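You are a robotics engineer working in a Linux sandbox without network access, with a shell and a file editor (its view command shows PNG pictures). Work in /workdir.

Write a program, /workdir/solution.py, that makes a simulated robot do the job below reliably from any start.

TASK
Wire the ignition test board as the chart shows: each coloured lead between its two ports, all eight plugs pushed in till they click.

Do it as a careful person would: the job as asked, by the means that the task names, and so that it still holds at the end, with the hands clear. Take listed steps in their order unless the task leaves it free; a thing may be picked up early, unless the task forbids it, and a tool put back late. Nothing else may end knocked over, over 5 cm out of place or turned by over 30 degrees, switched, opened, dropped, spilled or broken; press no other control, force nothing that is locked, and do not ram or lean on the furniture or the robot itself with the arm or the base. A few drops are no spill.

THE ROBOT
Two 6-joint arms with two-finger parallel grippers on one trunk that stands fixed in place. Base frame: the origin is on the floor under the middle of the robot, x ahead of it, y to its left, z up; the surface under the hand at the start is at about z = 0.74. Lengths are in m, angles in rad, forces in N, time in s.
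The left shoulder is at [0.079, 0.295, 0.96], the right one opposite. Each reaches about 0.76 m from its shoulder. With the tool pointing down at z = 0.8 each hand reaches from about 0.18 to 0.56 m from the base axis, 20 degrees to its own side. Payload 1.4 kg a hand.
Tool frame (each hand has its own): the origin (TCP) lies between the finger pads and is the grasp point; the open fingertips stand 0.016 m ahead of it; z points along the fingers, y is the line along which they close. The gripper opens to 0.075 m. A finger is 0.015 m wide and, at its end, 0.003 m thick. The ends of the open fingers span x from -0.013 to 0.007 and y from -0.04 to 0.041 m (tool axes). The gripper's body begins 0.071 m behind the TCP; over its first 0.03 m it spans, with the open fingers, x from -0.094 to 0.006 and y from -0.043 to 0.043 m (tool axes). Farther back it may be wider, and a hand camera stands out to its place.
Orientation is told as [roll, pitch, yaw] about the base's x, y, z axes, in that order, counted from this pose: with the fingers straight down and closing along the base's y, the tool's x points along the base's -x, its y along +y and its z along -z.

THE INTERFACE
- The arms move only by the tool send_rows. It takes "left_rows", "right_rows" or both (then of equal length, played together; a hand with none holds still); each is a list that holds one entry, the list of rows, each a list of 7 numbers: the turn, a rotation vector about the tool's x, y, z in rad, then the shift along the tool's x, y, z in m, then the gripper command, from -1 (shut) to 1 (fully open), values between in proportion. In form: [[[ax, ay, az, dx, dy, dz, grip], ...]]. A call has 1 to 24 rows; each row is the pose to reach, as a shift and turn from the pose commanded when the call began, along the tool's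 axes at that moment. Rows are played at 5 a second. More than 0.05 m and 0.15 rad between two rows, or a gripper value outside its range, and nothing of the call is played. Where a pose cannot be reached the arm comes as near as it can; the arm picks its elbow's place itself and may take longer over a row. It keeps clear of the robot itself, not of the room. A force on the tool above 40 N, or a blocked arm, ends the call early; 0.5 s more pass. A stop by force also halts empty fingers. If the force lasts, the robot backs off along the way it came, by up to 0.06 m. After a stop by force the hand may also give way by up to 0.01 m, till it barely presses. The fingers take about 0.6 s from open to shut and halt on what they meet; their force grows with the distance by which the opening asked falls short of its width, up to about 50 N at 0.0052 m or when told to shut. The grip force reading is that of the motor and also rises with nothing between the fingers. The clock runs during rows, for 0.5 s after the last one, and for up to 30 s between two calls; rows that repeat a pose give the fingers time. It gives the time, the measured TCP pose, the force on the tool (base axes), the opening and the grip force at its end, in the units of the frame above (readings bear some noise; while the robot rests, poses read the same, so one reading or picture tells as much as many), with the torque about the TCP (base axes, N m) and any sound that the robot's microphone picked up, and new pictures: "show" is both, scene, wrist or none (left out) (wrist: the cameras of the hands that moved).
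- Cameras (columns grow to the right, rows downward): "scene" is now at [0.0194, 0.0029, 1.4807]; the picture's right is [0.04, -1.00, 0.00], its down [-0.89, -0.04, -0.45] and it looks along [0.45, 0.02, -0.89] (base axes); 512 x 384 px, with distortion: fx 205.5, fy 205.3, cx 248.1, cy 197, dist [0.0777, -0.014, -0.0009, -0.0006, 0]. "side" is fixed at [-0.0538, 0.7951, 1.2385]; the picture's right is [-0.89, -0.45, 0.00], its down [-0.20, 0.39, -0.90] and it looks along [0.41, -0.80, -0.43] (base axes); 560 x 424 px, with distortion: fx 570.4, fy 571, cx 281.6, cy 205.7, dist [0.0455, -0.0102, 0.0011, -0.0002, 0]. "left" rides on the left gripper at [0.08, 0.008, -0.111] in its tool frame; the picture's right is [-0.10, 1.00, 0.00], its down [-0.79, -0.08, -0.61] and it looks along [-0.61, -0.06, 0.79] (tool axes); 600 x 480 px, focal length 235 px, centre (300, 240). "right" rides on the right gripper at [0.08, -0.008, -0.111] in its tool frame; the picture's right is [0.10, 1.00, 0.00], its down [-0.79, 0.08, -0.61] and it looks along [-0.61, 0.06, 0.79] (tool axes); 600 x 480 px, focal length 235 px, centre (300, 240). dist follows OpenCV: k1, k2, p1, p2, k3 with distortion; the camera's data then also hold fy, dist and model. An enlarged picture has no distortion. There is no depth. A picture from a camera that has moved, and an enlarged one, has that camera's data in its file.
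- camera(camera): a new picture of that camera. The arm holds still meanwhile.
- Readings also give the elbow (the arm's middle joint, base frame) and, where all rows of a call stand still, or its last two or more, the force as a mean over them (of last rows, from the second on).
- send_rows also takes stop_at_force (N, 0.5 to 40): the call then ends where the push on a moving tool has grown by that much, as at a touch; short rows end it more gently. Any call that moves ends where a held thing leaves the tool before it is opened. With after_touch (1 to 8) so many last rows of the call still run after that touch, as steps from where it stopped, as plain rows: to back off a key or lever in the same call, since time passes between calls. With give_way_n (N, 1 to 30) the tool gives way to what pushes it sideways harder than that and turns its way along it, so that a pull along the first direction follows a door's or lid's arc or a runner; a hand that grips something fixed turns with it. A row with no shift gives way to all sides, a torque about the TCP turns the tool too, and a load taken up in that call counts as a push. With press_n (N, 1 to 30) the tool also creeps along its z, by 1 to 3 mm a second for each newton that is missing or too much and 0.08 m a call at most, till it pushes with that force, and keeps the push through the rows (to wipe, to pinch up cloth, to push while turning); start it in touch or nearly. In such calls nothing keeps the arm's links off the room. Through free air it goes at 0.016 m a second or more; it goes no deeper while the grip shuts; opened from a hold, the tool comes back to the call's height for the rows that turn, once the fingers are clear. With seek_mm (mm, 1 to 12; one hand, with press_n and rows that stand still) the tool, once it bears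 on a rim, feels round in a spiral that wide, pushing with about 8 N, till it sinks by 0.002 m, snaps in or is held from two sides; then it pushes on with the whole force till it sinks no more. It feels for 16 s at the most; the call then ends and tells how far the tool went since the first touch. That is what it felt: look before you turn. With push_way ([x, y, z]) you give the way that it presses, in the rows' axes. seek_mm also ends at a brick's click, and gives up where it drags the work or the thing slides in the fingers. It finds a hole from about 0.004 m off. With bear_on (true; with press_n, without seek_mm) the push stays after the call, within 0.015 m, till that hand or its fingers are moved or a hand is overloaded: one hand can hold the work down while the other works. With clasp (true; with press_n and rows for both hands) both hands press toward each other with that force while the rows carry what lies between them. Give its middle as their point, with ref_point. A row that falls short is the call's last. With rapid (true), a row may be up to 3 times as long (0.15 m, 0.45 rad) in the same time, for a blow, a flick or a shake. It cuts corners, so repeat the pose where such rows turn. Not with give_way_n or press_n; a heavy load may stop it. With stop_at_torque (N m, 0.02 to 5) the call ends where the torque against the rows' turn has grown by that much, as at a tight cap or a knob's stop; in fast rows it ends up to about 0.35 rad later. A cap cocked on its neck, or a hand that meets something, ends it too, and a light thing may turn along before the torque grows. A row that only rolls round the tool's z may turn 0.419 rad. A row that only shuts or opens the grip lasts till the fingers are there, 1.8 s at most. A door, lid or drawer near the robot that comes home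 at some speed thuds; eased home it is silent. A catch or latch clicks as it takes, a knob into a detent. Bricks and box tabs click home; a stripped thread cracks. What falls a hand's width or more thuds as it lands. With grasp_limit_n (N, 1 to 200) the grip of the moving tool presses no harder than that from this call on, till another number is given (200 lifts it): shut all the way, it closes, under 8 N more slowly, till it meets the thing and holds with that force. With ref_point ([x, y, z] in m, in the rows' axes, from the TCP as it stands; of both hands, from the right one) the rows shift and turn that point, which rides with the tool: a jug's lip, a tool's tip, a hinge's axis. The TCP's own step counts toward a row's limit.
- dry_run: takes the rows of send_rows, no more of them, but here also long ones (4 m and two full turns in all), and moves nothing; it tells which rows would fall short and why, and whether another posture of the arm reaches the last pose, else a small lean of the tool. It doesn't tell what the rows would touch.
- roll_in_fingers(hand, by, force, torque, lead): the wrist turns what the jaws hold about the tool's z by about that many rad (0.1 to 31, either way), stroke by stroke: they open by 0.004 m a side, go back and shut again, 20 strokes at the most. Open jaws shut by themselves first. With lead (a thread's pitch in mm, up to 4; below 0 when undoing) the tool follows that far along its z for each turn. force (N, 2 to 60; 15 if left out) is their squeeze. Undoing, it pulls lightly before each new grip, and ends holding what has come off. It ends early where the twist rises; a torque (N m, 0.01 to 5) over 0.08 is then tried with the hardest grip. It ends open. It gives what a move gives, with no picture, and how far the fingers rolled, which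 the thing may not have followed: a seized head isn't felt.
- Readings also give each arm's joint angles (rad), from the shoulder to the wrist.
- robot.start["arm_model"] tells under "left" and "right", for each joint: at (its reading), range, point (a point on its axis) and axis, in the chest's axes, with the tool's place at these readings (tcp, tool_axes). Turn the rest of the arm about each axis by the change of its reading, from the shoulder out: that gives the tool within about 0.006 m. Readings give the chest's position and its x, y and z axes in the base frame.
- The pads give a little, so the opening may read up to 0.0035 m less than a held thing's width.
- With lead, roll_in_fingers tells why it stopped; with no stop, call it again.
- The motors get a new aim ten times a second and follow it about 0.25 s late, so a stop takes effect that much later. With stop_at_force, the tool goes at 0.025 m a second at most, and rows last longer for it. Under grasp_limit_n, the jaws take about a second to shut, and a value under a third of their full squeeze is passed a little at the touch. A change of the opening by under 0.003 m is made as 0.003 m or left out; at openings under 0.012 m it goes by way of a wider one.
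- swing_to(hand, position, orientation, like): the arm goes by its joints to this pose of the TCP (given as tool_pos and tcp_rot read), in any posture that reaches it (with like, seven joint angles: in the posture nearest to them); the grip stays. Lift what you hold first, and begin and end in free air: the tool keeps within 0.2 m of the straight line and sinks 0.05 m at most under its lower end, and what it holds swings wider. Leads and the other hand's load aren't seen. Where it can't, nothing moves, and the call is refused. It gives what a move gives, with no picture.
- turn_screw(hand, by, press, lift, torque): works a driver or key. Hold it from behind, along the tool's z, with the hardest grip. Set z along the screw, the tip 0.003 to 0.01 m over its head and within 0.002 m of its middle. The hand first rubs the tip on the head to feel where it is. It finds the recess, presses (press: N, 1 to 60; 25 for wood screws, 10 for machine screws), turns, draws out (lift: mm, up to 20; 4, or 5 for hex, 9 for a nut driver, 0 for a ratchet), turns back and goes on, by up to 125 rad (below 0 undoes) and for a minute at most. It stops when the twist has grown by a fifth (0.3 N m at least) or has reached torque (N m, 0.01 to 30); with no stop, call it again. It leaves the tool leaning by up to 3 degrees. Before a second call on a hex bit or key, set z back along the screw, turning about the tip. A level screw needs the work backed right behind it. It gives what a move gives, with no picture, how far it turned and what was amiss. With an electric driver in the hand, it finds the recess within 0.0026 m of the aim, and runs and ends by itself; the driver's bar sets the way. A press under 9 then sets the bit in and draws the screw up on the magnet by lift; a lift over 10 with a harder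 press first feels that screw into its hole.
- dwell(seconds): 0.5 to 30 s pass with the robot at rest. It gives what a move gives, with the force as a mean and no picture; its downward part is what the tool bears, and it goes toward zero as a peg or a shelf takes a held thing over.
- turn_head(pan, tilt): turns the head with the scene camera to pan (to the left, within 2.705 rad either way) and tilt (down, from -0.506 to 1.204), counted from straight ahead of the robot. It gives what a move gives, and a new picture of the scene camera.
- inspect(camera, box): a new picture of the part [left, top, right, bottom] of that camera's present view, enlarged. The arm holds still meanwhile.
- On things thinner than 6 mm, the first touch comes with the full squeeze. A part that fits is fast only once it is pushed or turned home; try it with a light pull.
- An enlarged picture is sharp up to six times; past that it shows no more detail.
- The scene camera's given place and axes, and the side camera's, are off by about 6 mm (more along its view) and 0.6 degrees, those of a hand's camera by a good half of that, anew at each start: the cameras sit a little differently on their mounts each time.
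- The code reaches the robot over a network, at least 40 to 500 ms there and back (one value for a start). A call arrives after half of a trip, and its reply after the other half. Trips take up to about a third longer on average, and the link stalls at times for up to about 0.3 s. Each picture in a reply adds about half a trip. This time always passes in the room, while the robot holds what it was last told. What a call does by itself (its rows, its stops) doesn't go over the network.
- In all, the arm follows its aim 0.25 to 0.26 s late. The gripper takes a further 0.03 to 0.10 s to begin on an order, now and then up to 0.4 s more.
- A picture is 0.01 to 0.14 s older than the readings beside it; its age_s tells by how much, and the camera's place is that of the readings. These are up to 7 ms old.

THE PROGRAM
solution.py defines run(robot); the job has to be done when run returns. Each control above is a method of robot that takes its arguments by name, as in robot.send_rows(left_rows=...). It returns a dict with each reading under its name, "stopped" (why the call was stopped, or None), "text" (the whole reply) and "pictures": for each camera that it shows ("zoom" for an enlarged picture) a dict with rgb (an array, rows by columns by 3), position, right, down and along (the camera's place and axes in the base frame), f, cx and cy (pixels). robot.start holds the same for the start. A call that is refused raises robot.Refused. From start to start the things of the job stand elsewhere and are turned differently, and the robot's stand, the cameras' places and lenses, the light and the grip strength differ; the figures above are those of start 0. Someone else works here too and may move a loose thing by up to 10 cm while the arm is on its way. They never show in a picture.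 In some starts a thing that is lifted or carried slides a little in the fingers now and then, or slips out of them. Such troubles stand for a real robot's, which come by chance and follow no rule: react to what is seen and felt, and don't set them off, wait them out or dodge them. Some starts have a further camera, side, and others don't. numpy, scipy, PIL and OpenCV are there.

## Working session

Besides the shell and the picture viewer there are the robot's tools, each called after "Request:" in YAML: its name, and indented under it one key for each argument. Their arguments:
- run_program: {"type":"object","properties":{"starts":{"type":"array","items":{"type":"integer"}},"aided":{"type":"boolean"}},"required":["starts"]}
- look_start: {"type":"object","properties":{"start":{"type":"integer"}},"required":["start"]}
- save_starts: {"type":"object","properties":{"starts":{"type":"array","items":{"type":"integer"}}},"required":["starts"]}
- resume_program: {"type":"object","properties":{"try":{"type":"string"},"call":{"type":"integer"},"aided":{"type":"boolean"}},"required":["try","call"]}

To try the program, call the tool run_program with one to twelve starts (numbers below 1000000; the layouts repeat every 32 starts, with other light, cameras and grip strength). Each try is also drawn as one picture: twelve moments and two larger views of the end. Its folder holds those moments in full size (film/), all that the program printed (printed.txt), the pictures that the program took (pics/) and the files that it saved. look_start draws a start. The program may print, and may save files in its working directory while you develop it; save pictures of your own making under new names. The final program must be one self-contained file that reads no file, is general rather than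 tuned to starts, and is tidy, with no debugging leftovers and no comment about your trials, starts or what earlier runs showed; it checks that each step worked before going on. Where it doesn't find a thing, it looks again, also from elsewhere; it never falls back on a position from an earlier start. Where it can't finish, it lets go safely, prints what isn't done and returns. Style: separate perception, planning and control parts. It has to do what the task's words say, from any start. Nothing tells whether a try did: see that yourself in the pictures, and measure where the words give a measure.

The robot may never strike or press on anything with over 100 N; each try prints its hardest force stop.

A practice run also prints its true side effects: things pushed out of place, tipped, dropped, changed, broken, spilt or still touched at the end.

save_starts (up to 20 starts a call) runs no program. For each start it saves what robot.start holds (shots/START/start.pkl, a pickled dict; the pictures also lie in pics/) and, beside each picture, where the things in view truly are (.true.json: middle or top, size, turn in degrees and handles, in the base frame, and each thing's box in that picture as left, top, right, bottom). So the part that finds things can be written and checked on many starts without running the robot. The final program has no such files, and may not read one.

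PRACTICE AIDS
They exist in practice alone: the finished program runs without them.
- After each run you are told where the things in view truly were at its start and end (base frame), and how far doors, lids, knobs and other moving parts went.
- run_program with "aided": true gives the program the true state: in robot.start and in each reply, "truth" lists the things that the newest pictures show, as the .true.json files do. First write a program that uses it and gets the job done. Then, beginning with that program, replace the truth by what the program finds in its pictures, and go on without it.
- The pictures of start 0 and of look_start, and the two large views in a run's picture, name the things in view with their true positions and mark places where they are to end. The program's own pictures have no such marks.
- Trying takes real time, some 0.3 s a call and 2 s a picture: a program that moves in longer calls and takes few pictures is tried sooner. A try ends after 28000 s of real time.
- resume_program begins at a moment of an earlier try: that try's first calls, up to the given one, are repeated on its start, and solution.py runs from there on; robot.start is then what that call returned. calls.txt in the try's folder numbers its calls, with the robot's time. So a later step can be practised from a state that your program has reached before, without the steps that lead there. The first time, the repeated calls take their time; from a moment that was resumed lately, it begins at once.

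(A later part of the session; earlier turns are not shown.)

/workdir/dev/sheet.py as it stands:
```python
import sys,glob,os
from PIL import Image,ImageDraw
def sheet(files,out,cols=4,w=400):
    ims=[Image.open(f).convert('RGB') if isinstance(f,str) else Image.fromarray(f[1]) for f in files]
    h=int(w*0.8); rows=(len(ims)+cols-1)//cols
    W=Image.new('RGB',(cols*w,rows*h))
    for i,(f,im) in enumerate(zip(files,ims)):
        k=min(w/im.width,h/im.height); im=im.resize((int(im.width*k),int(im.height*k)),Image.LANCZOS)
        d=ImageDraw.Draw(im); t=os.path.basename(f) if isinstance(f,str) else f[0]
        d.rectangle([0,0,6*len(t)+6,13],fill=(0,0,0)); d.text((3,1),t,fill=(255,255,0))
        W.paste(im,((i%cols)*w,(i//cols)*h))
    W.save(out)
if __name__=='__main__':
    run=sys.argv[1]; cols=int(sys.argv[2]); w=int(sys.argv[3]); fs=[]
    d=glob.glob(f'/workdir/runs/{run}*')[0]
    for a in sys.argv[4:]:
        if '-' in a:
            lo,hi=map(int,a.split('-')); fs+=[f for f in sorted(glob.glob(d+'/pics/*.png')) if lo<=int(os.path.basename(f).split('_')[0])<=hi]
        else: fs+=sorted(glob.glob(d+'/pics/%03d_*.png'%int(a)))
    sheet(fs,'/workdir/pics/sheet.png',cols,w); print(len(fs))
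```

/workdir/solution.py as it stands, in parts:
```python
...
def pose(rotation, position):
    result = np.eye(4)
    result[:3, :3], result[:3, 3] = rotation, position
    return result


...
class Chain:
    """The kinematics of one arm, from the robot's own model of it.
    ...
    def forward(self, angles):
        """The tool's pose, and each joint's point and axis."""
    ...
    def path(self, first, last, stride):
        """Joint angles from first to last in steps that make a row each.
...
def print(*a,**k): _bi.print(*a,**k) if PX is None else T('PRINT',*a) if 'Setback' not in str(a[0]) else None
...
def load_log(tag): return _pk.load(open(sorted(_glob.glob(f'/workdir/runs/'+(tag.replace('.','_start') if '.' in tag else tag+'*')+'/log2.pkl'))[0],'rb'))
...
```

```bash
cd /workdir; cat dev/harness.py dev/tr.py dev/build.sh dev/p1.py dev/t40.py dev/pics.py dev/t53.py; ls runs | tail -14
```

```text
# ---- dev harness ----
import pickle as _pk, glob as _glob, time as _time, traceback as _tb, os as _os
def _pack(r):
    r=dict(r); r['pictures']={k:{**p,'rgb':cv2.imencode('.png',np.asarray(p['rgb'],np.uint8),[cv2.IMWRITE_PNG_COMPRESSION,1])[1]} for k,p in r.get('pictures',{}).items()}; return r
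def _unpack(r):
    r=dict(r); r['pictures']={k:{**p,'rgb':cv2.imdecode(p['rgb'],1)} for k,p in r.get('pictures',{}).items()}; return r
class Ended(BaseException): pass
class Proxy:
    def __init__(s,robot,old=None,upto=0,limit=10**9):
        s.robot,s.old,s.upto,s.limit=robot,old,upto,limit
        s.log=[old[0] if old else ('start',{},_pack(robot.start))]; s.start=_unpack(s.log[0][2]); s.last=s.start
        s.Refused=robot.Refused if robot else type('Refused',(Exception,),{})
    def __getattr__(s,name):
        def call(**kw):
            n=len(s.log)
            if n<=s.upto and n<len(s.old):
                assert s.old[n][0]==name,(n,s.old[n][0],name); s.log.append(s.old[n]); r=_unpack(s.old[n][2])
            else:
                if s.robot is None or n>s.limit: raise Ended()
                r=getattr(s.robot,name)(**kw); s.log.append((name,kw,_pack(r)))
            s.last=r
            if name in ('send_rows','swing_to'):
                x=[l for l in r['text'].split('\n') if l.strip() and not l.startswith(('left_','right_','chest','head pan','t:','left joints','right joints','stops so'))]
                if x: T('TXT',x)
            return r
        return call
PX=None; TR=[]; VERBOSE=False
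def T(*a):
    s=f'{len(PX.log)-1:3d} '+' '.join(str(x) for x in a); TR.append(s)
    if VERBOSE: _bi.print(s)
def _n(v,k=1e3,d=1): return '['+' '.join(f'{x*k:.{d}f}' for x in np.ravel(v))+']'
def _truth(colour,near):
    t=[x for x in PX.last.get('truth',[]) if x['name'].startswith(colour) and 'plug' in x['name']]
    if not t or JOB.board is None: return ''
    o=JOB.board.frame[:3,3]; true=np.round((o-[.4335,.065,.78])/.05)*.05+[.4335,.065,.78]
    p=JOB.board.local(near)+true; x=min(t,key=lambda x:np.linalg.norm(x['centre']-p))
    return f"truth-err{_n(p-x['centre'])} dip{90-x['tilt']}"
def _wrap(owner,name,after):
    f=owner[name] if isinstance(owner,dict) else getattr(owner,name)
    def g(*a,**k):
        r=f(*a,**k); after(r,*a,**k); return r
    if isinstance(owner,dict): owner[name]=g
    else: setattr(owner,name,g)
_G=globals(); JOB=None; ST={}
def _setjob(r,job,robot):
    global JOB; JOB=job
_wrap(Job,'__init__',_setjob)
def _pl(p): return f"{_n(JOB.board.local(p.middle))} hd{np.degrees(np.arctan2(p.axis[1],p.axis[0])):.0f} dip{np.degrees(np.arcsin(-p.axis[2])):.0f}"
_wrap(_G,'measure_fingers',lambda r,*a:T('fingers',None if r is None else _n(r)))
def _choose(r,job,loose):
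    ST.update(move=r,tr=None); T('CHOOSE t=%.0f'%ST.get('t',0),r.hand,r.colour,r.port,round(r.cost,2),_pl(r.plug),_truth(r.colour,r.plug.at(-.006)),_gr(r.grasp,r.plug),'crowd',[round(float(s.crowding),1) for v in loose.values() for s in v])
def _gr(g,p): return 'lean%.0f roll%.0f c%.1f'%(np.degrees(g.held.lean),np.degrees(np.arctan2(np.cross(UP,g.side)@p.axis,UP@g.side)),g.cost)
_wrap(Job,'choose',_choose)
_wrap(Transfer,'__init__',lambda r,s,*a:ST.update(tr=s))
_wrap(Transfer,'replan',lambda r,s,p:T(' replan',_gr(s.move.grasp,p)))
_wrap(Planner,'resting_place',lambda r,*a:T('REST',_n(JOB.board.local(r[:3,3])),_n(r[:3,0],1,2)))
_wrap(_G,'match_edges',lambda r,*a,**k:ST.update(share=max(r[1],ST.get('share',0))))
def _si_(r,v,c,h):
    sh=ST.pop('share',0); port=min(JOB.board.ports,key=lambda p:np.linalg.norm(JOB.board.ports[p]-h))
    if bool(r)!=(port in JOB.board.seated): T(' stands',c,port,r,_n(h[2]-JOB.board.top),round(sh,2))
_wrap(_G,'stands_in',_si_)
def _mp(r,view,colour,guess,*a):
    sh=ST.pop('share',0); ST.setdefault('fits',[]).append((len(PX.log)-1,view,r or guess,False)) if VERBOSE else None
    if r is None: return T('plug None',round(sh,2))
    tr=ST['tr']; h=tr.move.grasp.held; m=apply(inverse(tr.arm.tool),r.grip)-h.grip
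    T(' plug',_pl(r),f'sh{sh:.2f}',_truth(colour,r.at(-.006)),'miss',_n([m@h.axis,m[1],m@h.camera_side]))
_wrap(_G,'measure_plug',_mp)
def _mh(r,view,*a):
    ST.pop('share',0); arm=ST['tr'].arm; h=r[0]
    ST.setdefault('fits',[]).append((len(PX.log)-1,view,h,True)) if VERBOSE else None
    T(' held out%.1f deep%.1f y%.1f lean%.1f yaw%.1f'%((h.face-TOE)@h.axis*1e3,(h.face-HEEL)@h.camera_side*1e3,h.grip[1]*1e3,np.degrees(h.lean),57.3*h.axis[1]),f'sh{r[1]:.2f} w{arm.width*1e3:.1f}',_truth(ST['move'].colour,h.moved(arm.tool).at(-.006)))
_wrap(_G,'measure_held',_mh)
def _loc(r,arm,board,rough):
    s=''; tr=ST.get('tr')
    if tr and tr.held is not None and tr.side is not None:
        p=tr.plug; o=p.tip-board.ports[tr.move.port]; sd=tr.side
        s=f"tip{_n([o@sd,o@np.cross(UP,sd),o[2]])} tilt{_n(p.axis[:2],57.3)}"
    if rough or not r: s+=f" err{_n(arm.tool[:3,3]-arm.chain.tool_at(arm.angles)[:3,3])}{_n(turn_vector(arm.error[:3,:3]),57.3)}"
    T(' loc' if r else ' NOLOC',s)
_wrap(Arm,'locate',_loc)
_wrap(Arm,'press',lambda r,arm,rest,force,*a:T(' press %.0f'%-force[2],'slant%.1f'%np.linalg.norm(force[:2])))
_wrap(Arm,'could_press',lambda r,arm,rest,force,*a:None if r else T(' cannot %.0f'%-force[2],PX.last['text'].split('(',1)[1][7:60]))
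_wrap(Transfer,'close_in',lambda r,s,p:T(' closein',r,'open%.0f'%(s.opening*1e3),_n(s.miss(s.move.plug)),'lean%.0f'%np.degrees(s.move.plug.moved(inverse(s.arm.tool)).lean)))
_wrap(Arm,'_play',lambda r,*a:ST.update(t=PX.last['t']))
_wrap(Arm,'grip',lambda r,arm,o:T(' grip',o,arm.width))
_co=Transfer.clear_off
def _clear(self):
    import sys
    if isinstance(sys.exc_info()[1],Ended): return
    return _co(self)
Transfer.clear_off=_clear
_si=Setback.__init__
def _sb(self,*a): Exception.__init__(self,*a); T('SETBACK',*a)
Setback.__init__=_sb
_run=run
def print(*a,**k): _bi.print(*a,**k) if PX is None else T('PRINT',*a) if 'Setback' not in str(a[0]) else None
import builtins as _bi
def load_log(tag): return _pk.load(open(sorted(_glob.glob(f'/workdir/runs/'+(tag.replace('.','_start') if '.' in tag else tag+'*')+'/log2.pkl'))[0],'rb'))
def run(robot,resume=RESUME,limit=LIMIT):
    global PX
    if isinstance(resume,str):
        st=robot.start
        best=[]
        for d in sorted(_glob.glob(f'/workdir/runs/{resume}_*/log2.pkl')):
            ts={int(l.split()[0]):float(l.split()[1]) for l in open(_os.path.dirname(d)+'/calls.txt') if l[0].isdigit()}
            ns=[n for n,t in ts.items() if abs(t-st['t'])<0.35]
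            L=_pk.load(open(d,'rb')) if ns else None
            for n in ns:
                if n>=len(L): continue
                r=next(e[2] for e in L[n::-1] if 'left_tool_pos' in e[2])
                best.append((sum(np.abs(np.subtract(r[k],st[k])).sum() for k in ('left_tool_pos','right_tool_pos'))+.01*abs(ts[n]-st['t'])+(set(L[n][2].get('pictures',{}))!=set(st['pictures']))*.002,-n,d))
        _,n,d=min(best); resume=(d.split('/')[-2].replace('_start','.'),-n); _bi.print('resuming',resume,round(_,4))
    PX=Proxy(robot,load_log(resume[0]),resume[1],limit) if resume else Proxy(robot,limit=limit)
    try: _run(PX)
    except Ended: T('ended')
    except Exception: T(_tb.format_exc()[-500:] if "Setback" not in _tb.format_exc()[-200:] else "gave up"); _bi.print(TR[-1][-150:])
    finally:
        if JOB and JOB.board: _bi.print('seated',len(JOB.board.seated),'calls',len(PX.log),'setbacks',sum('SETBACK' in x for x in TR),'rests',sum('REST' in x for x in TR))
        if robot is not None:
            _pk.dump(PX.log,open('log2.pkl','wb')); open('trace.txt','w').write('\n'.join(TR)+'\n')
import sys,re,glob
# tr.py 040.9 [from [to]] | tr.py 040 (only troubled transfers)
arg=sys.argv[1]; lo=int(sys.argv[2]) if len(sys.argv)>2 else 0; hi=int(sys.argv[3]) if len(sys.argv)>3 else 10**9
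for d in sorted(glob.glob('/workdir/runs/'+(arg.replace('.','_start') if '.' in arg else arg+'_*'))):
    rows=[]; cur=None; stage=''
    for l in open(d+'/trace.txt'):
        w=l.split()
        if len(w)<2 or not w[0].isdigit(): continue
        n=int(w[0])
        if w[1]=='CHOOSE':
            m=re.search(r'\[(\S+) (\S+) \S+\] hd(\S+) dip(\S+)',l); cur=[n,n,f"{w[3][0]}{w[4][0]}{w[5][0]} ({float(m[1]):.0f},{float(m[2]):.0f})h{m[3]}"]; rows.append(cur); stage='pick'; g=''; p=''
            continue
        if cur is None: continue
        cur[1]=n
        if w[1]=='replan': g=w[2][4:]+'/'+w[3][4:]
        elif w[1]=='plug' and w[2]!='None': p=re.search(r'hd(\S+) dip(\S+)',l); p=f'h{p[1]}d{p[2]}'
        elif w[1]=='closein':
            m=re.search(r'\[(\S+) (\S+) (\S+)\] lean(\S+)',l); cur.append(f"{g}:{p}"+('' if w[2]=='True' else '!(%.0f,%.0f,%.0f,L%s)'%(*map(float,m.groups()[:3]),m[4])))
        elif w[1]=='held':
            h='%.0f,%.0f,L%.0f'%(float(w[2][3:]),float(w[3][4:]),float(w[5][4:]))
            if stage=='pick': cur.append(f'@{n}[{h}]'); stage=''
            elif stage=='pushed' and f>8: cur.append(f'[{h}]'); stage=''
        elif w[1]=='press': f=int(w[2]); cur.append(f'F{f}'+('s' if w[3]!='slant0.0' else '')); stage='push'
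        elif w[1]=='cannot': cur.append('no'+w[2])
        elif w[1]=='loc' and stage=='push' and 'tip' in l:
            m=re.search(r'tip\[(\S+) (\S+) (\S+)\] tilt\[(\S+) (\S+)\]',l); v=list(map(float,m.groups())); cur[-1]+='>%.0f'%-v[2]+('t%.0f'%(v[3]**2+v[4]**2)**.5 if v[3]**2+v[4]**2>6 else '')+('x%.0f'%(v[0]**2+v[1]**2)**.5 if v[0]**2+v[1]**2>9 else ''); stage='pushed'
        elif w[1]=='TXT' and l.count("', '")+l.count('", ')==0 and 'TXT [\'hardest' in l: pass
        elif w[1]=='TXT': cur.append('LEANT' if 'leant' in l else '*' if 'snap' in l and 'stopped' not in l and 'reach' not in l else f'{n}:'+('slip' if 'left the tool' in l else 'F'+re.search(r'at (\d+) N',l)[1]+'!' if 'passed its limit' in l else 'body' if 'body' in l else 'blocked' if 'blocked' in l else 'short' if 'reach' in l else l.split('TXT')[1].strip()[:40]))
        elif w[1]=='SETBACK' and 'stopped' not in l: cur.append('SB:'+'_'.join(w[2:][-4:]))
        elif w[1]=='REST': cur.append('REST(%.0f,%.0f)'%tuple(map(float,re.search(r'\[(\S+) (\S+)',l).groups())))
        elif w[1]=='NOLOC': cur.append('noloc')
        elif w[1]=='PRINT' and 'All' not in l: cur.append('P:'+'_'.join(w[2:6]))
    for r in rows:
        s=' '.join(r[2:])
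        if lo<=r[0]<=hi and ('.' in arg or r[1]-r[0]>55 or 'SB' in s or '*' not in s and 'REST' not in s or 'F24' in s): print(d.split('start')[1],r[0],s[:420])
#!/bin/bash
# build.sh final | build.sh dev [RESUME] [LIMIT]
cd /workdir
if [ "$1" = final ]; then cat src/*.py > solution.py; else
(cat src/*.py; echo; echo "RESUME=${2:-None}; LIMIT=${3:-10**9}"; cat dev/harness.py) > solution.py; fi
python3 -c "import ast;ast.parse(open('/workdir/solution.py').read())"
import sys; sys.path.insert(0,'/workdir/dev')
def sub(f,a,b):
    p='/workdir/src/'+f; s=open(p).read(); assert s.count(a)==1,(f,a[:50],s.count(a)); open(p,'w').write(s.replace(a,b))
def between(f,a,b,new):
    p='/workdir/src/'+f; s=open(p).read(); assert s.count(a)==1,(f,a,s.count(a)); i=s.index(a); j=s.index(b,i+len(a)); open(p,'w').write(s[:i]+new+s[j:])
import sys; sys.path.insert(0,'/workdir')
import solution as S, numpy as np
np.set_printoptions(precision=3,suppress=True,linewidth=170)
tag,a,b=sys.argv[1],int(sys.argv[2]),int(sys.argv[3])
L=S.load_log(tag)
for n in range(a,b+1):
    name,kw,r=L[n]
    if name!='send_rows': continue
    h='left' if 'left_rows' in kw else 'right'
    rows=np.array(kw[h+'_rows'][0])
    print(n,h,len(rows),'last',rows[-1,:3],rows[-1,3:6]*1e3,'pos',np.array(r[h+'_tool_pos']),'rot',np.array(r[h+'_tcp_rot']),'F',r[h+'_ft_force'],'q',np.array(r[h+'_joint angles'])[[0,1,3,4,5,6]])
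import sys; sys.path.insert(0,'/workdir'); sys.path.insert(0,'/workdir/dev')
import solution as S, numpy as np, cv2
from sheet import sheet
out=[]; args=[a for a in sys.argv[1:] if ':' in a]; rest=[int(a) for a in sys.argv[1:] if ':' not in a]+[3,420][len(sys.argv)-1-len(args):]
for a in args:
    tag,want=a.split(':'); L=S.load_log(tag)
    out+=[(f'{tag} {n} {k}',p['rgb']) for n in map(int,want.split(',')) for k,p in S._unpack(L[n][2])['pictures'].items()]
sheet(out,'/workdir/dev/out.png',*rest[:2])
import sys,time; sys.path.insert(0,'/workdir')
import solution as S
S.VERBOSE=True
for tag in sys.argv[1:]:
    t=time.time(); S.run(None,resume=(tag,13)); print(time.time()-t)
038_start8
039_start8
040_start12
040_start19
040_start2
040_start23
040_start25
040_start3
040_start4
040_start5
040_start6
040_start7
040_start8
040_start9
```

```bash
cd /workdir; python3 dev/tr.py 040 2>&1 | cut -c1-260 | head -80
```

```text
12 10 lwC (-224,184)h125 33/0:h126d-1 @24[12,4,L37] F8>5 F18>10t3 [12,4,L33] * F24>14t4x4
12 50 lw1 (-109,-37)h-148 33/-0:h-145d26 @62[11,9,L36] F8>8 F18>10t3 [11,8,L33] * F24>14t5
12 148 lg5 (-90,12)h171 29/6:h167d16 @160[14,9,L24] F8>5 F18>9 [15,8,L24] F24>10 [15,8,L24] * F28>14
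12 230 lr2 (-146,-24)h-137 33/6:h-137d4 @242[12,5,L34] F8>4 F18>11 [12,2,L30] * F24>15t4
19 154 rg5 (0,-76)h-180 SB:not_under_the_hand
19 160 lg5 (0,-76)h-180 SB:not_under_the_hand
19 166 rg5 (0,-76)h-180 SB:not_under_the_hand
19 172 lg5 (0,-76)h-180 SB:not_under_the_hand
19 178 rg5 (0,-76)h-180 SB:not_under_the_hand
19 184 lg5 (0,-76)h-180 SB:not_under_the_hand
19 190 rg5 (0,-76)h-180 SB:not_under_the_hand
19 196 lg5 (0,-76)h-180 SB:not_under_the_hand
19 202 rg5 (0,-76)h-180 SB:not_under_the_hand
19 208 lg5 (0,-76)h-180 SB:not_under_the_hand
19 214 rg5 (0,-76)h-180 SB:not_under_the_hand
19 220 lg5 (0,-76)h-180 SB:not_under_the_hand
19 226 rg5 (0,-76)h-180 SB:not_under_the_hand
19 389 lrA (-192,183)h89 33/-0:h90d0 @401[11,6,L35] F8>3 F8>1x4 F8>2 F8>8 * F18>14
2 10 rgD (-92,-240)h-92 33/0:h-92d-0 @22[13,5,L37] F8>0x4 F8>1 F8>5 F18>11t4 [13,1,L35] * F24>15
2 144 ly4 (-105,235)h89 33/0:h90d0 @156[12,5,L33] F8>8t4 F18>11t6 [12,4,L31] * F24>15t5
2 182 ryE (-202,-194)h180 33/-0:h-171d-1 @194[17,5,L31] F8>1 F8>1 F8>2 F8>-1x4 F8>1 F8>3x4 F18>10t4 [17,4,L27] * F24>14t4x5
2 296 lwC (-206,89)h99 33/0:h99d-1!(-1,-2,7,L39) 33/-0:h100d1!(-1,0,9,L42) 33/-0:h100d-1!(-1,1,6,L38) SB:round_the_white_plug
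2 457 lr2 (-157,-23)h-140 29/0:h-140d-0!(-0,-1,5,L32) 29/-0:h-140d-0 @485[11,3,L27] F8>6 F18>8 [11,3,L26] F24>8 [11,3,L26] F28>9 [11,3,L26]
2 518 lr2 (0,38)h-180 47/-34:h159d88 @530[10,8,L45] F18>12 [10,8,L44] * F24>14
23 162 lyE (-100,286)h86 33/0:h87d-1 @175[11,5,L34] F8>0 F8>1 F8>9 * F18>14
23 276 lw1 (-103,-1)h-167 25/-0:h-166d13 @288[10,5,L21] F8>4 * F18>14 SB:was_seen_within_reach SB:was_seen_within_reach SB:was_seen_within_reach SB:was_seen_within_reach SB:was_seen_within_reach SB:was_seen_within_reach SB:was_seen_within_reach SB:was_seen_wit
25 42 rg5 (-54,19)h164 29/-12:h154d26 @61[16,5,L27] F8>5 F18>10t3 [15,2,L21] * F24>14t6
25 123 rw1 (-168,-0)h-158 33/-0:h-156d18 @135[11,6,L33] F8>8t3 F18>11t5 [11,4,L32] * F24>15t6
25 165 ryE (-136,-215)h-95 33/-0:h-98d-0 @177[12,6,L34] F8>3 F18>10t3 [12,4,L31] * F24>14t3x3
25 261 lrA (-145,262)h93 33/0:h92d0 @273[11,5,L37] F8>8 F18>11t4 [11,2,L33] * F24>15t4
25 305 lr2 (-152,-16)h-144 29/12:h-144d2 @322[11,3,L29] F8>6 F18>10 [11,0,L29] F24>12 [11,0,L29] 350:blocked F28>14
3 10 lwC (-153,102)h91 33/0:h92d-2 @23[13,6,L34] no24 no24 no24 no24 F8>4 F18>9 [13,4,L29] * F24>14t5x4
3 60 lw1 (-104,-51)h-129 33/0:h-126d26 @72[12,7,L33] F8>4 F18>10t4 [12,6,L27] no24 * F24s>14t6
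3 99 rgD (-78,-134)h-92 29/6:h-92d-2 @111[12,6,L28] noloc F8>4 F18>10 [12,5,L30] no24 * F24s>14
3 145 rg5 (-74,60)h117 33/-30:h113d25 @157[12,6,L31] F8>1x3 F8>-1 F8>4 * F18>14
3 207 ryE (-105,-206)h-89 33/0:h-90d-0 @220[12,6,L35] no24 no24 no24 no24 F8>0 F8>2 F8>5 F18>10 [12,6,L35] F24>9 [12,6,L35] no28 F28s>9 [12,6,L35]
3 280 ryE (-0,-222)h-180 47/167:h-171d79 @292[10,7,L32] F0 no24 no24 no24 no24>-30 F8>5 F18>10 [10,7,L39] F24>10 [10,7,L40] no28 * F28s>15
3 362 ry4 (-175,7)h157 33/0:h157d-1 @374[10,5,L35] F8>1 F8>1 F8>8 F18>10t3 [10,3,L32] * F24>15t4
3 434 lrA (-189,256)h86 33/0:h89d0 @447[11,6,L37] no24 no24 no24 no24 no24 no18 no18 no18 no18 no18 F8>5 F18>10t5 [11,4,L33] no24 no24 F20s>10t7 [11,4,L33] no28 no28 F24s>10t7 [11,3,L34]
3 534 lr2 (-151,-41)h-127 33/0:h-126d0 @546[11,6,L34] no24 no24 no24 no24 F8>1x3 F8>-0 F8>4 F18>10 [11,2,L30] * F24>15
4 80 lg5 (-59,16)h11 SB:not_under_the_hand
4 88 lg5 (-51,18)h12 SB:not_under_the_hand
4 96 lg5 (-52,18)h12 SB:lies_out_of_reach
4 107 lw1 (-61,-72)h-115 33/30:h-117d20 @121[13,9,L35] F8>1 F8>1 F8>4 F18>9t3 [13,6,L30] F24>10 [13,7,L31] F28>11 [13,7,L29]
4 181 lw1 (-0,76)h-180 SB:not_under_the_hand
4 187 rw1 (-0,76)h-180 SB:not_under_the_hand
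4 193 lw1 (-0,76)h-180 SB:not_under_the_hand
4 199 rw1 (-0,76)h-180 SB:not_under_the_hand
4 205 lw1 (-0,76)h-180 SB:not_under_the_hand
4 211 rw1 (-0,76)h-180 SB:not_under_the_hand
4 217 lw1 (-0,76)h-180 SB:not_under_the_hand
4 223 rw1 (-0,76)h-180 SB:not_under_the_hand
4 229 lw1 (-0,76)h-180 SB:not_under_the_hand
4 235 rw1 (-0,76)h-180 SB:not_under_the_hand
4 241 lw1 (-0,76)h-180 SB:not_under_the_hand
4 247 rw1 (-0,76)h-180 SB:not_under_the_hand
4 253 lw1 (-0,76)h-180 SB:not_under_the_hand
4 259 rw1 (-0,76)h-180 SB:not_under_the_hand
4 265 lw1 (-0,76)h-180 SB:not_under_the_hand
4 271 rw1 (-0,76)h-180 SB:not_under_the_hand
4 318 lw1 (-0,76)h-180 SB:not_under_the_hand
4 324 rw1 (-0,76)h-180 SB:not_under_the_hand
4 330 lw1 (-0,76)h-180 SB:not_under_the_hand
4 336 rw1 (-0,76)h-180 SB:not_under_the_hand P:Not_done:_red_plug
5 121 lr2 (-140,-7)h-148 25/12:h-147d5 @139[13,5,L34] F8>5 F18>10 [13,4,L32] * F24>15
5 241 lgD (-63,201)h82 25/-6:h85d-4 @255[10,5,L23] F8>1 F8>0 F8>4x3 * F18>14x3
5 301 rg5 (-100,-289)h172 noloc noloc 33/20:h-177d29 @318[11,8,L28] F8>5x3 F18>8t4 [11,5,L22] F24>9t4 [10,5,L21] 342:blocked F28>8t4 [10,4,L22]
5 349 rg5 (0,-76)h-180 SB:of_the_green_plug
5 359 lg5 (0,-76)h-180 47/32:h-158d85 @371[9,5,L45] F18>10t5 [9,5,L45] * F24>14t5
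6 10 rwC (-158,-217)h-92 33/-0:h-95d0 @22[11,5,L34] F8>2 F8>1 F8>9 * F18>15
7 10 rgD (-79,-209)h-92 29/6:h-92d-1 @22[12,6,L32] F8>3 F18>10t3 [13,2,L32] * F24>15
7 48 lg5 (-96,20)h163 25/-0:h160d17 @60[16,8,L25] F8>6 F18>8 [16,9,L27] F24>9 [16,9,L27] F28>10 [16,9,L26]
7 156 lwC (-157,199)h-174 33/-0:h180d25 @168[11,5,L34] F8>5 F18>10 [12,3,L33] * F24>15
7 196 lrA (-207,234)h84 33/-0:h85d1!(-1,-1,6,L40) 33/-0:h85d0!(-3,1,14,L42) 233:F40!
7 237 ryE (-113,-178)h-91 33/0:h-90d0 @250[10,6,L35] F8>1x4 F8>-0 F8>5 F18>8 [10,3,L32] F24>9 [10,4,L32] F28>10 [10,4,L31]
7 319 ryE (-0,-222)h-180 SB:of_the_yellow_plug
7 331 lyE (-0,-222)h-180 SB:of_the_yellow_plug
7 345 ryE (-0,-222)h-180 47/-174:h167d86 @357[12,8,L29] F18>10t6 [12,8,L28] * F24>14t8x4
7 403 ry4 (-139,37)h135 25/-12:h135d1 @419[13,4,L29] F8>4 F18>10 [13,3,L29] * F24>15
7 447 rr2 (-208,-154)h-90 33/-0:h-90d0 @462[13,5,L41] F8>5 F18>10t3 [13,2,L37] * F24>15t4
```

```bash
cd /workdir; python3 dev/tr.py 040.9 2>&1 | cut -c1-400; python3 dev/tr.py 040.8 2>&1 | cut -c1-400
```

```text
9 12 lwC (-151,196)h81 33/-0:h81d-0 @28[14,3,L35] F8>8 F18>10 [13,2,L31] * F24>14t4x4
9 56 lw1 (-91,5)h-147 29/12:h-144d18 @70[13,7,L32] noloc F8>15x7 F8>10 F18>18x6 [13,5,L30] F0>-30 F8 noloc>5t4x6 F8>12x7 F8>12 F18>14x3 [13,5,L30] P:Port_1_has_lost
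9 177 lw1 (-91,86)h165 15/-0:h164d18 @190[12,9,L17] REST(-185,13)
9 198 lw1 (-134,44)h-172 33/6:h-172d18 @210[11,7,L32] F8 noloc>6x7 noloc F8 noloc>7t3x8 F8>11t2x4 F18>16t3x6 [11,4,L31] F0>-32 F8>13t3x6 F8>13t3x8 F8 noloc>2t3x9 F8 noloc>8t4x8 F8>13x8 F8>14 P:Port_1_has_lost
9 375 rw1 (-59,68)h168 25/-20:h165d31 @387[12,4,L23] F8>8 * F18>14t3
9 411 rgD (-86,-162)h-98 33/6:h-93d0 @425[12,5,L32] F8>5 F18>9 [11,3,L23] F24>9t6x4 [11,3,L21] F0>-32 F8>1 F8>5 F18>9 [12,3,L29] F24>10 [12,3,L29] F28>11 [12,3,L28]
9 507 rgD (-0,-145)h-180 47/-180:h-178d76!(1,-2,-2,L19) 47/-1:h-6d86 @529[11,6,L60] 531:F40! F18>14t6
9 537 rg5 (-66,13)h170 25/-12:h166d29 @551[11,7,L24] F8>7 * F18>14
9 575 ryE (-147,-240)h-89 33/0:h-90d-1 @587[12,6,L34] F8>1 F8>1 F8>4x3 F18>11 [12,4,L30] * F24>14
9 648 ry4 (-127,25)h145 5/0:h145d0 @662[11,5,L6] REST(-182,30)
9 670 ry4 (-181,29)h133 33/0:h133d-1 @684[10,6,L33] F8>8 * F18>15t4
9 709 lrA (-206,234)h93 33/0:h93d-0!(1,-2,5,L38) 33/-0:h93d1!(1,-1,10,L41) 33/0:h93d-1!(2,-1,6,L38) SB:round_the_red_plug
9 756 rr2 (-187,-154)h-85 33/0:h-87d-0 @768[11,5,L33] F8>4 * F18>14
9 792 lrA (-204,250)h156 noloc LEANT LEANT LEANT LEANT LEANT 33/-0:h160d0!(-0,1,32,L40) LEANT noloc LEANT LEANT LEANT LEANT LEANT
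9 825 lrA (-200,251)h160 noloc LEANT LEANT LEANT LEANT LEANT 33/0:h160d1!(4,1,6,L34) LEANT noloc LEANT LEANT LEANT LEANT LEANT LEANT
9 862 lrA (-197,251)h160 noloc LEANT LEANT LEANT 33/0:h161d0!(9,-0,12,L34) LEANT noloc LEANT LEANT LEANT LEANT LEANT LEANT
9 895 lrA (-196,251)h161 noloc LEANT LEANT LEANT LEANT LEANT LEANT 33/0:h161d1!(7,-1,23,L37) LEANT noloc LEANT LEANT LEANT LEANT LEANT LEANT 33/-0:h161d-1!(17,-2,18,L36) LEANT LEANT noloc LEANT LEANT LEANT LEANT LEANT LEANT
9 948 lrA (-190,251)h160 noloc LEANT LEANT LEANT LEANT LEANT LEANT
9 967 lrA (-188,251)h164 33/-0:h164d-1 @983[14,3,L34] noloc noloc noloc SB:not_recognise_the_board REST(-173,231) F0>28t57x190
9 1001 lrA (-176,247)h170 29/-0:h170d-0 @1017[16,3,L33] noloc noloc noloc SB:not_recognise_the_board REST(-158,181) F0>24t56x177
9 1035 rrA (-204,214)h174 -8/-12:h174d-1 @1052[10,2,L-6] REST(-187,-218) noloc P:Port_C_has_lost
9 1061 lwC (-85,149)h96 33/-20:h124d12 @1082[12,3,L32] noloc noloc noloc SB:not_recognise_the_board REST(-181,208) F0>31t54x212
9 1100 lwC (-142,166)h-179 25/-0:h-178d7 @1114[14,7,L30] noloc noloc noloc SB:not_recognise_the_board REST(-183,209) F0>30t52x213
9 1132 rrA (-161,-137)h-102 29/0:h-105d1 @1144[11,6,L34] F8>1 F8>1 F8>0 F8>3 * F18>14t2x3
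9 1209 lwC (-120,178)h173 5/-0:h175d7 @1221[14,7,L9] REST(-171,231) noloc
9 1229 lwC (-124,200)h165 5/-0:h168d5 @1241[14,6,L8] REST(-154,248) noloc
9 1249 lwC (-115,200)h157 25/-12:h161d5!(9,1,8,L24) 15/-12:h162d6 @1277[8,3,L19] REST(-152,246) noloc
9 1285 rwC (-108,200)h154 5/-30:h159d5 @1301[12,2,L5] REST(-187,-59)
9 1309 rwC (-177,-46)h-101 25/6:h-110d-6!(-1,-1,2,L20) 25/12:h-110d2 @1344[10,3,L30] F8>1 F8>1 F8>-1x4 F8>-0 F8>0t2 F8>5x4 SB:not_find_its_hole REST(-183,-56) F0>13t53x303
9 1485 lwC (-175,-20)h-100 33/-0:h-114d4 @1504[14,5,L36] F8>4 * F18>14t3
8 12 rgD (-102,-198)h-92 33/-0:h-92d-0 @25[12,6,L35] no24 no24 F8>3t3 F8>4 F18>10t3 [12,4,L30] no24 * F24s>15t4
8 79 rg5 (-88,19)h159 25/-6:h158d21 @93[17,12,L28] F8>2t2 F8>5t3 F18>9t3 [17,10,L27] F24>10t3 [17,10,L26] F28>11t4 [17,10,L27]
8 157 rg5 (0,-76)h-180 47/174:h-167d86 @173[12,7,L42] * F18>15t4
8 181 lwC (-212,153)h102 33/6:h103d1!(-1,2,12,L40) 33/6:h103d1!(-7,-1,37,L54) 33/6:h103d1!(-3,2,23,L46) SB:round_the_white_plug
8 226 ryE (-160,-216)h-94 33/-0:h-95d-1!(1,1,6,L39) 33/0:h-94d-1!(-1,0,7,L40) 33/0:h-95d-1!(2,1,8,L40) SB:round_the_yellow_plug
8 271 lwC (-211,152)h100 33/6:h101d1!(-9,-5,39,L55) 33/6:h100d1!(0,-1,8,L39) 33/6:h101d2!(-7,-2,31,L52) SB:round_the_white_plug
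8 317 rw1 (-192,-154)h-91 33/-0:h-91d-3!(1,2,13,L39) 333:body
8 336 ly4 (-139,170)h90 33/-0:h91d-0 @349[12,5,L36] F8>1 F8>4 F18>10t3 [12,2,L32] * F24>15t4
8 407 ryE (-149,-260)h-169 15/0:h-169d-5 @419[11,4,L17] REST(-143,-198)
8 427 ryE (-153,-207)h173 33/0:h175d3!(2,-2,8,L37) 33/0:h176d-0!(-7,2,31,L43) SB:lies_out_of_reach
8 458 ryE (-159,-210)h176 29/-0:h176d0!(-0,0,6,L33) 29/-0:h176d1!(-1,1,19,L39) 29/0:h176d0 @498[14,5,L31] no24 no24 no24 F8>3 F18>9 [14,3,L30] no24 * F24s>15
8 528 lwC (-211,152)h100 33/6:h101d2!(-5,-1,28,L50) 33/6:h100d0!(-2,-0,11,L41) 33/6:h100d1!(-3,1,26,L48) SB:round_the_white_plug
8 573 rw1 (-192,-154)h-90 33/-0:h-91d-1!(2,3,9,L39) 589:body 590:body
8 594 lrA (-159,213)h78 33/6:h78d2!(-1,0,7,L39) 33/6:h78d1 @627[14,4,L37] no24 no24 no24 no24 no24 no18 no18 no18 F8>4 F18>9t5 [13,3,L35] F24>10t5 [14,3,L36] no28 F28s>10t4 [14,3,L36]
8 668 lrA (-0,223)h-180 47/-12:h126d89 @684[8,6,L48] F18>11t3 [8,5,L48] * F24>15t4
8 696 lr2 (-142,-21)h-139 25/6:h-139d-4 @708[12,4,L23] F8>4 F18>10 [12,2,L25] * F24>14t3
8 742 rw1 (-184,-145)h-99 33/-0:h-99d-2 @756[14,6,L37] F8>5 F18>10 [13,4,L33] * F24>14t4
8 786 lwC (-83,197)h-176 25/-0:h-178d14!(2,-13,29,L34) 15/0:h-179d12!(1,-1,15,L19) 832:F41!
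8 835 rwC (-84,202)h-178 SB:of_the_white_plug 847:blocked
8 850 lwC (-84,206)h-179 868:F40!
8 871 lwC (-85,208)h178 29/-0:h175d18!(-13,1,38,L49) 907:F41!
8 910 lwC (-82,220)h171 926:F40!
8 929 rwC (-81,224)h169 SB:of_the_white_plug
8 938 rwC (-81,224)h168 SB:of_the_white_plug 944:short
8 949 lwC (-81,224)h169 15/0:h168d16 @967[13,5,L14] REST(-155,247) noloc
8 975 lwC (-140,246)h151 29/-20:h153d10 @987[13,5,L27] F8>10 * F18>13t3x4
```

```bash
cd /workdir; grep -n "leant" runs/040_start9/trace.txt | head -3 | cut -c1-400; grep -n "leant" runs/040_start7/trace.txt | head -3 | cut -c1-400; awk '$1>=790 && $1<=830' runs/040_start9/trace.txt | grep -v "TXT \['hardest" | cut -c1-220 | head -50; python3 dev/t40.py 040.9 795 812
```

```text
548:800 TXT ['the left forearm leant on something, up to 4 N']
550:802 TXT ['the left forearm leant on something, up to 8 N']
552:804 TXT ['the left forearm leant on something, up to 16 N']
280:382 TXT ['the left forearm leant on something, up to 12 N']
792  stands white C False [0.0] 0.09
792 CHOOSE t=868 left red A -27.45 [-203.8 250.0 -35.8] hd156 dip2 truth-err[0.3 1.4 -2.1] dip0 lean33 roll0 c0.0 crowd [0.0]
794  NOLOC  err[-3.2 17.1 11.0][2.7 1.9 -0.9]
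795  plug [-200.2 252.1 -33.0] hd157 dip0 sh0.85 truth-err[3.9 3.4 1.0] dip0 miss [0.5 2.7 -51.4]
795  replan lean33 roll-0 c0.0
797  plug [-201.6 254.2 -33.3] hd157 dip0 sh0.87 truth-err[2.6 5.5 0.7] dip0 miss [4.7 1.3 -24.0]
799  plug [-202.1 254.7 -33.7] hd158 dip-0 sh0.86 truth-err[2.0 6.0 0.3] dip0 miss [1.4 1.2 -14.8]
800 TXT ['the left forearm leant on something, up to 4 N']
801  plug [-201.6 255.6 -34.2] hd159 dip-0 sh0.86 truth-err[1.5 5.8 -0.1] dip0 miss [-1.7 1.2 -14.4]
802 TXT ['the left forearm leant on something, up to 8 N']
803  plug [-200.4 255.8 -34.9] hd159 dip-0 sh0.83 truth-err[1.7 5.9 -0.9] dip0 miss [-0.2 1.7 -13.9]
804 TXT ['the left forearm leant on something, up to 16 N']
805  plug [-199.8 256.0 -36.4] hd159 dip-0 sh0.82 truth-err[2.2 6.1 -2.4] dip0 miss [-1.1 1.8 -18.9]
806 TXT ['the left forearm leant on something, up to 22 N']
807  plug [-198.8 255.5 -38.3] hd160 dip1 sh0.85 truth-err[3.3 5.5 -4.4] dip0 miss [-3.8 1.7 -27.9]
808 TXT ['the left forearm leant on something, up to 40 N', 'hardest press of base, trunk or arm so far: 34 N']
809  plug [-198.7 255.1 -39.9] hd160 dip0 sh0.87 truth-err[3.3 6.2 -5.9] dip0 miss [-0.1 0.6 -31.8]
809  closein False open26 [-0.1 0.6 31.8] lean40
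810 TXT ['the left forearm leant on something, up to 37 N', 'hardest press of base, trunk or arm so far: 34 N']
810  replan lean33 roll-0 c0.0
812  NOLOC  err[-7.2 20.7 12.4][2.4 2.2 -0.7]
813  plug [-201.8 256.9 -31.5] hd160 dip0 sh0.88 truth-err[0.2 8.0 2.5] dip0 miss [6.4 -2.5 -46.0]
813  replan lean33 roll0 c0.0
815  plug [-204.3 256.7 -31.9] hd160 dip0 sh0.87 truth-err[-2.3 7.7 2.1] dip0 miss [-2.5 -0.2 -21.7]
816 TXT ['the left forearm leant on something, up to 9 N', 'hardest press of base, trunk or arm so far: 34 N']
817  plug [-204.7 257.1 -33.2] hd159 dip-0 sh0.85 truth-err[-2.6 7.2 0.8] dip0 miss [1.5 0.0 -21.5]
818 TXT ['the left forearm leant on something, up to 14 N', 'hardest press of base, trunk or arm so far: 34 N']
819  plug [-204.4 257.3 -34.4] hd160 dip-0 sh0.86 truth-err[-3.4 7.3 -0.4] dip0 miss [-0.3 0.4 -26.5]
820 TXT ['the left forearm leant on something, up to 21 N', 'hardest press of base, trunk or arm so far: 34 N']
821  plug [-204.3 256.7 -36.0] hd160 dip0 sh0.85 truth-err[-2.3 6.7 -2.0] dip0 miss [-1.9 0.4 -32.7]
822 TXT ['the left forearm leant on something, up to 49 N', 'hardest press of base, trunk or arm so far: 45 N', 'stopped in row 2 (left hand): the arm was blocked (forearm on something outside); the commanded pose is now
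822 SETBACK the left arm was stopped on its way
823 TXT ['the left forearm leant on something, up to 16 N', 'hardest press of base, trunk or arm so far: 45 N']
825  stands white C False [0.0] 0.07
825 CHOOSE t=903 left red A -24.9 [-200.0 250.7 -36.9] hd160 dip0 truth-err[2.0 0.7 -2.9] dip0 lean33 roll-0 c0.1 crowd [0.0]
827  NOLOC  err[-7.4 20.8 12.1][2.4 2.2 -0.7]
828  plug [-201.8 256.3 -31.7] hd160 dip0 sh0.83 truth-err[0.2 6.3 2.3] dip0 miss [7.7 4.7 -44.2]
828  replan lean33 roll0 c0.0
829 TXT ['the left forearm leant on something, up to 5 N', 'hardest press of base, trunk or arm so far: 45 N']
830  plug [-205.1 258.1 -32.8] hd160 dip1 sh0.82 truth-err[-4.1 8.1 1.1] dip0 miss [-15.0 2.6 -13.5]
796 left 5 last [ 0.005  0.048 -0.004] [-16.926   2.279  24.335] pos [0.34  0.203 0.773] rot [-0.033  0.529 -0.417] F [-3.1, 0.9, 1.3] q [ 0.346  1.023  1.37   1.278  1.574 -0.063]
798 left 4 last [ 0.004  0.035 -0.003] [-4.638  1.406 15.007] pos [0.338 0.204 0.763] rot [-0.036  0.555 -0.415] F [-2.0, -0.1, 1.1] q [ 0.342  1.065  1.353  1.281  1.574 -0.063]
800 left 4 last [ 0.002  0.008 -0.003] [-1.464  0.958  3.531] pos [0.336 0.205 0.761] rot [-0.035  0.57  -0.417] F [-3.3, 1.9, 2.6] q [ 0.344  1.079  1.346  1.29   1.576 -0.061]
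802 left 4 last [ 0.002 -0.    -0.003] [-4.306  1.176  2.384] pos [0.339 0.205 0.761] rot [-0.037  0.574 -0.412] F [-2.3, 0.2, 2.3] q [ 0.339  1.091  1.325  1.304  1.574 -0.061]
804 left 1 last [ 0.003  0.016 -0.002] [-8.77   1.338 11.318] pos [0.339 0.205 0.765] rot [-0.039  0.6   -0.408] F [-5.5, 2.0, 4.6] q [ 0.337  1.112  1.285  1.347  1.574 -0.059]
806 left 1 last [ 0.    -0.013 -0.001] [-12.116   1.255   3.418] pos [0.34  0.206 0.772] rot [-0.044  0.64  -0.417] F [-6.0, 1.6, 4.8] q [ 0.335  1.14   1.225  1.419  1.574 -0.065]
808 left 2 last [-0.002 -0.023  0.001] [-19.197   0.827   5.548] pos [0.344 0.205 0.773] rot [-0.047  0.655 -0.417] F [-10.6, 3.8, 7.8] q [ 0.335  1.168  1.168  1.463  1.574 -0.066]
810 left 4 last [0.001 0.066 0.001] [ 64.668  -2.545 -75.921] pos [0.346 0.207 0.802] rot [-0.038  0.623 -0.41 ] F [3.9, -1.2, -1.6] q [ 0.328  1.073  1.208  1.484  1.58  -0.066]
811 left 3 last [ 0.017 -0.106 -0.043] [-7.627 -0.969  9.72 ] pos [0.346 0.207 0.796] rot [-0.019  0.52  -0.36 ] F [0.5, 0.4, 0.0] q [ 0.319  0.981  1.346  1.335  1.571 -0.035]
```

```bash
cd /workdir; cat > dev/t60.py <<'E'
import sys; sys.path.insert(0,'/workdir')
import solution as S, numpy as np
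from builtins import print
np.set_printoptions(precision=3,suppress=True,linewidth=170)
tag=sys.argv[1]; L=S.load_log(tag); st=L[0][2]
for n in map(int,sys.argv[2:]):
    name,kw,r=L[n]
    h='left' if 'left_rows' in kw else 'right'
    ch=S.Chain(st['arm_model'][h],S.pose(np.transpose(st['chest axes']),st['chest position']))
    q=np.array(r[h+'_joint angles'])[ch.joints]
    T,P,A=ch.forward(q)
    print(n,h,q); print(P); print(T[:3,3]); print([l for l in r['text'].split('\n') if 'leant' in l or 'stopped' in l])
print([(x['name'],np.round(x['centre'],3).tolist(),x.get('size')) for x in st['truth']] if 'truth' in st else '')
E
python3 dev/t60.py 040.9 800 808 822; python3 dev/t60.py 040.7 382 | head -12; cat runs/040_start9/calls.txt | sed -n 800,803p | cut -c1-200
```

```text
800 left [ 0.344  1.079  1.346  1.29   1.576 -0.061]
[[0.06  0.3   0.919]
 [0.079 0.293 0.96 ]
 [0.298 0.215 1.085]
 [0.492 0.145 0.939]
 [0.485 0.148 0.856]
 [0.436 0.165 0.848]]
[0.336 0.205 0.761]
['the left forearm leant on something, up to 4 N']
808 left [ 0.335  1.168  1.168  1.463  1.574 -0.066]
[[0.06  0.3   0.919]
 [0.079 0.293 0.96 ]
 [0.308 0.213 1.064]
 [0.514 0.142 0.937]
 [0.501 0.146 0.854]
 [0.451 0.164 0.851]]
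[0.344 0.205 0.774]
['the left forearm leant on something, up to 40 N']
822 left [ 0.319  1.157  1.161  1.478  1.562 -0.031]
[[0.06  0.3   0.919]
 [0.079 0.294 0.96 ]
 [0.308 0.218 1.066]
 [0.518 0.149 0.944]
 [0.505 0.153 0.861]
 [0.455 0.169 0.857]]
[0.346 0.205 0.78 ]
['the left forearm leant on something, up to 49 N', 'stopped in row 2 (left hand): the arm was blocked (forearm on something outside); the commanded pose is now the measured one']
[('red lead', [0.336, 0.005, 0.742], None), ('red bullet plug', [0.326, 0.204, 0.746], [0.012, 0.012, 0.04]), ('red bullet plug', [0.345, -0.194, 0.746], [0.012, 0.012, 0.04]), ('white lead', [0.384, 0.009, 0.744], None), ('white bullet plug', [0.383, 0.166, 0.746], [0.012, 0.012, 0.04]), ('white bullet plug', [0.423, -0.143, 0.746], [0.012, 0.012, 0.04]), ('yellow lead', [0.398, -0.081, 0.742], None), ('yellow bullet plug', [0.421, 0.116, 0.746], [0.012, 0.012, 0.04]), ('yellow bullet plug', [0.386, -0.279, 0.746], [0.012, 0.012, 0.04]), ('green lead', [0.452, -0.043, 0.742], None), ('green bullet plug', [0.456, 0.116, 0.746], [0.012, 0.012, 0.04]), ('green bullet plug', [0.449, -0.202, 0.746], [0.012, 0.012, 0.04]), ('thrust washer', [0.382, 0.3, 0.748], [0.028, 0.027, 0.002]), ('case dowel', [0.44, 0.3, 0.754], [0.01, 0.01, 0.02]), ('thrust washer', [0.382, 0.35, 0.748], [0.028, 0.027, 0.002]), ('case dowel', [0.44, 0.35, 0.754], [0.01, 0.01, 0.02])]
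382 left [ 0.618  0.796  1.414  1.059  1.625 -0.284]
[[0.06  0.3   0.919]
 [0.076 0.288 0.96 ]
 [0.23  0.179 1.145]
 [0.42  0.045 1.047]
 [0.444 0.027 0.968]
 [0.409 0.054 0.938]]
[0.373 0.104 0.815]
['the left forearm leant on something, up to 12 N']
[('red lead', [0.276, 0.105, 0.742], None), ('red bullet plug', [0.278, 0.304, 0.746], [0.012, 0.012, 0.04]), ('red bullet plug', [0.274, -0.094, 0.746], [0.012, 0.012, 0.04]), ('white lead', [0.309, 0.061, 0.743], None), ('white bullet plug', [0.288, 0.219, 0.746], [0.012, 0.012, 0.04]), ('white bullet plug', [0.335, -0.095, 0.746], [0.012, 0.012, 0.04]), ('yellow lead', [0.359, 0.081, 0.742], None), ('yellow bullet plug', [0.337, 0.279, 0.746], [0.012, 0.012, 0.04]), ('yellow bullet plug', [0.369, -0.117, 0.746], [0.012, 0.012, 0.04]), ('green lead', [0.408, 0.01, 0.742], None), ('green bullet plug', [0.411, 0.169, 0.746], [0.012, 0.012, 0.04]), ('green bullet plug', [0.405, -0.149, 0.746], [0.012, 0.012, 0.04]), ('thrust washer', [0.332, 0.4, 0.748], [0.028, 0.027, 0.002]), ('case dowel', [0.39, 0.4, 0.754], [0.01, 0.01, 0.02]), ('countershaft', [0.5, 0.395, 0.795], [0.025, 0.025, 0.102]), ('shift drum', [0.45, 0.445, 0.791], [0.035, 0.035, 0.091])]
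800 880.6 s send_rows
801 880.7 s inspect
802 882.4 s send_rows
803 882.6 s inspect
```

```bash
cd /workdir; awk '$1>=366 && $1<=404' runs/040_start7/trace.txt | cut -c1-200; python3 dev/t40.py 040.7 378 386; python3 dev/pics.py 040.9:794,812,1001 3 500
```

```text
369 CHOOSE t=620 left yellow 4 -28.5 [-114.0 43.2 -35.8] hd127 dip4 truth-err[1.0 -0.2 -2.2] dip0 lean25 roll-12 c1.2 crowd [0.0, 0.0, 0.0]
371  loc  err[-4.5 1.4 -1.3][-1.5 -0.4 1.0]
372  plug [-114.4 43.5 -35.9] hd128 dip6 sh0.82 truth-err[0.4 0.0 -2.5] dip0 miss [0.0 -1.9 -56.1]
372  replan lean25 roll-6 c1.0
374  plug [-115.2 42.4 -34.9] hd129 dip0 sh0.82 truth-err[-0.4 -1.1 -1.0] dip0 miss [-0.1 -1.9 -24.0]
376  plug [-115.5 41.1 -34.7] hd129 dip-1 sh0.84 truth-err[-0.7 -2.3 -0.6] dip0 miss [-0.9 0.2 -9.0]
378  plug [-115.1 41.5 -35.0] hd129 dip-2 sh0.82 truth-err[-0.3 -2.0 -0.8] dip0 miss [-0.8 0.6 -1.6]
380  plug [-114.9 41.6 -34.9] hd129 dip-1 sh0.82 truth-err[-0.1 -1.8 -0.8] dip0 miss [-0.7 0.6 -1.6]
380  closein False open26 [-0.7 0.6 1.6] lean20
381  replan lean5 roll0 c8.2
382 TXT ['the left forearm leant on something, up to 12 N']
383  loc  err[-3.8 3.2 -0.3][-1.3 -0.7 0.8]
384  plug [-116.1 46.3 -34.8] hd130 dip-0 sh0.80 truth-err[0.6 -0.3 -0.8] dip0 miss [-0.0 -0.1 -56.9]
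384  replan lean5 roll-0 c8.2
386  plug [-116.2 46.4 -34.6] hd130 dip-0 sh0.82 truth-err[0.5 -0.2 -0.6] dip0 miss [-4.5 1.0 -21.0]
388  plug [-116.3 45.8 -34.8] hd130 dip-0 sh0.83 truth-err[0.4 -0.7 -0.8] dip0 miss [-1.4 -0.1 -8.7]
390  plug [-116.2 45.3 -35.2] hd130 dip0 sh0.84 truth-err[0.5 -1.2 -1.2] dip0 miss [-1.1 -0.2 -1.9]
392  plug [-116.1 45.5 -35.5] hd130 dip0 sh0.85 truth-err[0.6 -1.0 -1.5] dip0 miss [-1.0 -0.3 -2.0]
392  closein True open26 [-1.0 -0.3 2.0] lean13
393  grip 0.0 0.0099
395  held out11.0 deep4.9 y-0.1 lean9.6 yaw0.2 sh0.69 w9.9 truth-err[-0.1 -1.7 -1.0] dip1
395 REST [-156.7 47.9 -12.7] [-0.50 0.87 0.01]
397  loc  err[-4.0 4.6 1.5][-1.2 0.3 0.6]
399  grip 0.026 0.026
403 CHOOSE t=674 right yellow 4 -28.5 [-138.7 37.4 -36.5] hd135 dip1 truth-err[1.7 -0.5 -2.6] dip0 lean25 roll-6 c1.2 crowd [0.0, 0.0, 0.0]
379 left 1 last [-0.001 -0.004 -0.002] [-2.594  0.745  0.715] pos [0.374 0.099 0.762] rot [ 0.115  0.386 -0.871] F [2.2, -3.3, 1.5] q [ 0.674  1.157  1.054  1.29   1.758 -0.187]
381 left 2 last [-0.     0.016  0.005] [ 21.062  -2.064 -36.876] pos [0.365 0.104 0.79 ] rot [ 0.11   0.414 -0.878] F [3.3, -1.7, -1.5] q [ 0.679  1.091  1.084  1.353  1.759 -0.185]
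382 left 5 last [ 0.095 -0.259  0.018] [  4.424   7.425 -16.02 ] pos [0.373 0.103 0.815] rot [ 0.016  0.136 -0.906] F [-0.5, 1.1, 0.5] q [ 0.618  0.796  1.414  1.059  1.625 -0.284]
385 left 5 last [ 0.022  0.07  -0.003] [ 0.079  0.707 35.036] pos [0.37  0.106 0.779] rot [-0.011  0.206 -0.908] F [-1.5, 0.1, 0.3] q [ 0.614  0.916  1.367  1.058  1.62  -0.286]
```

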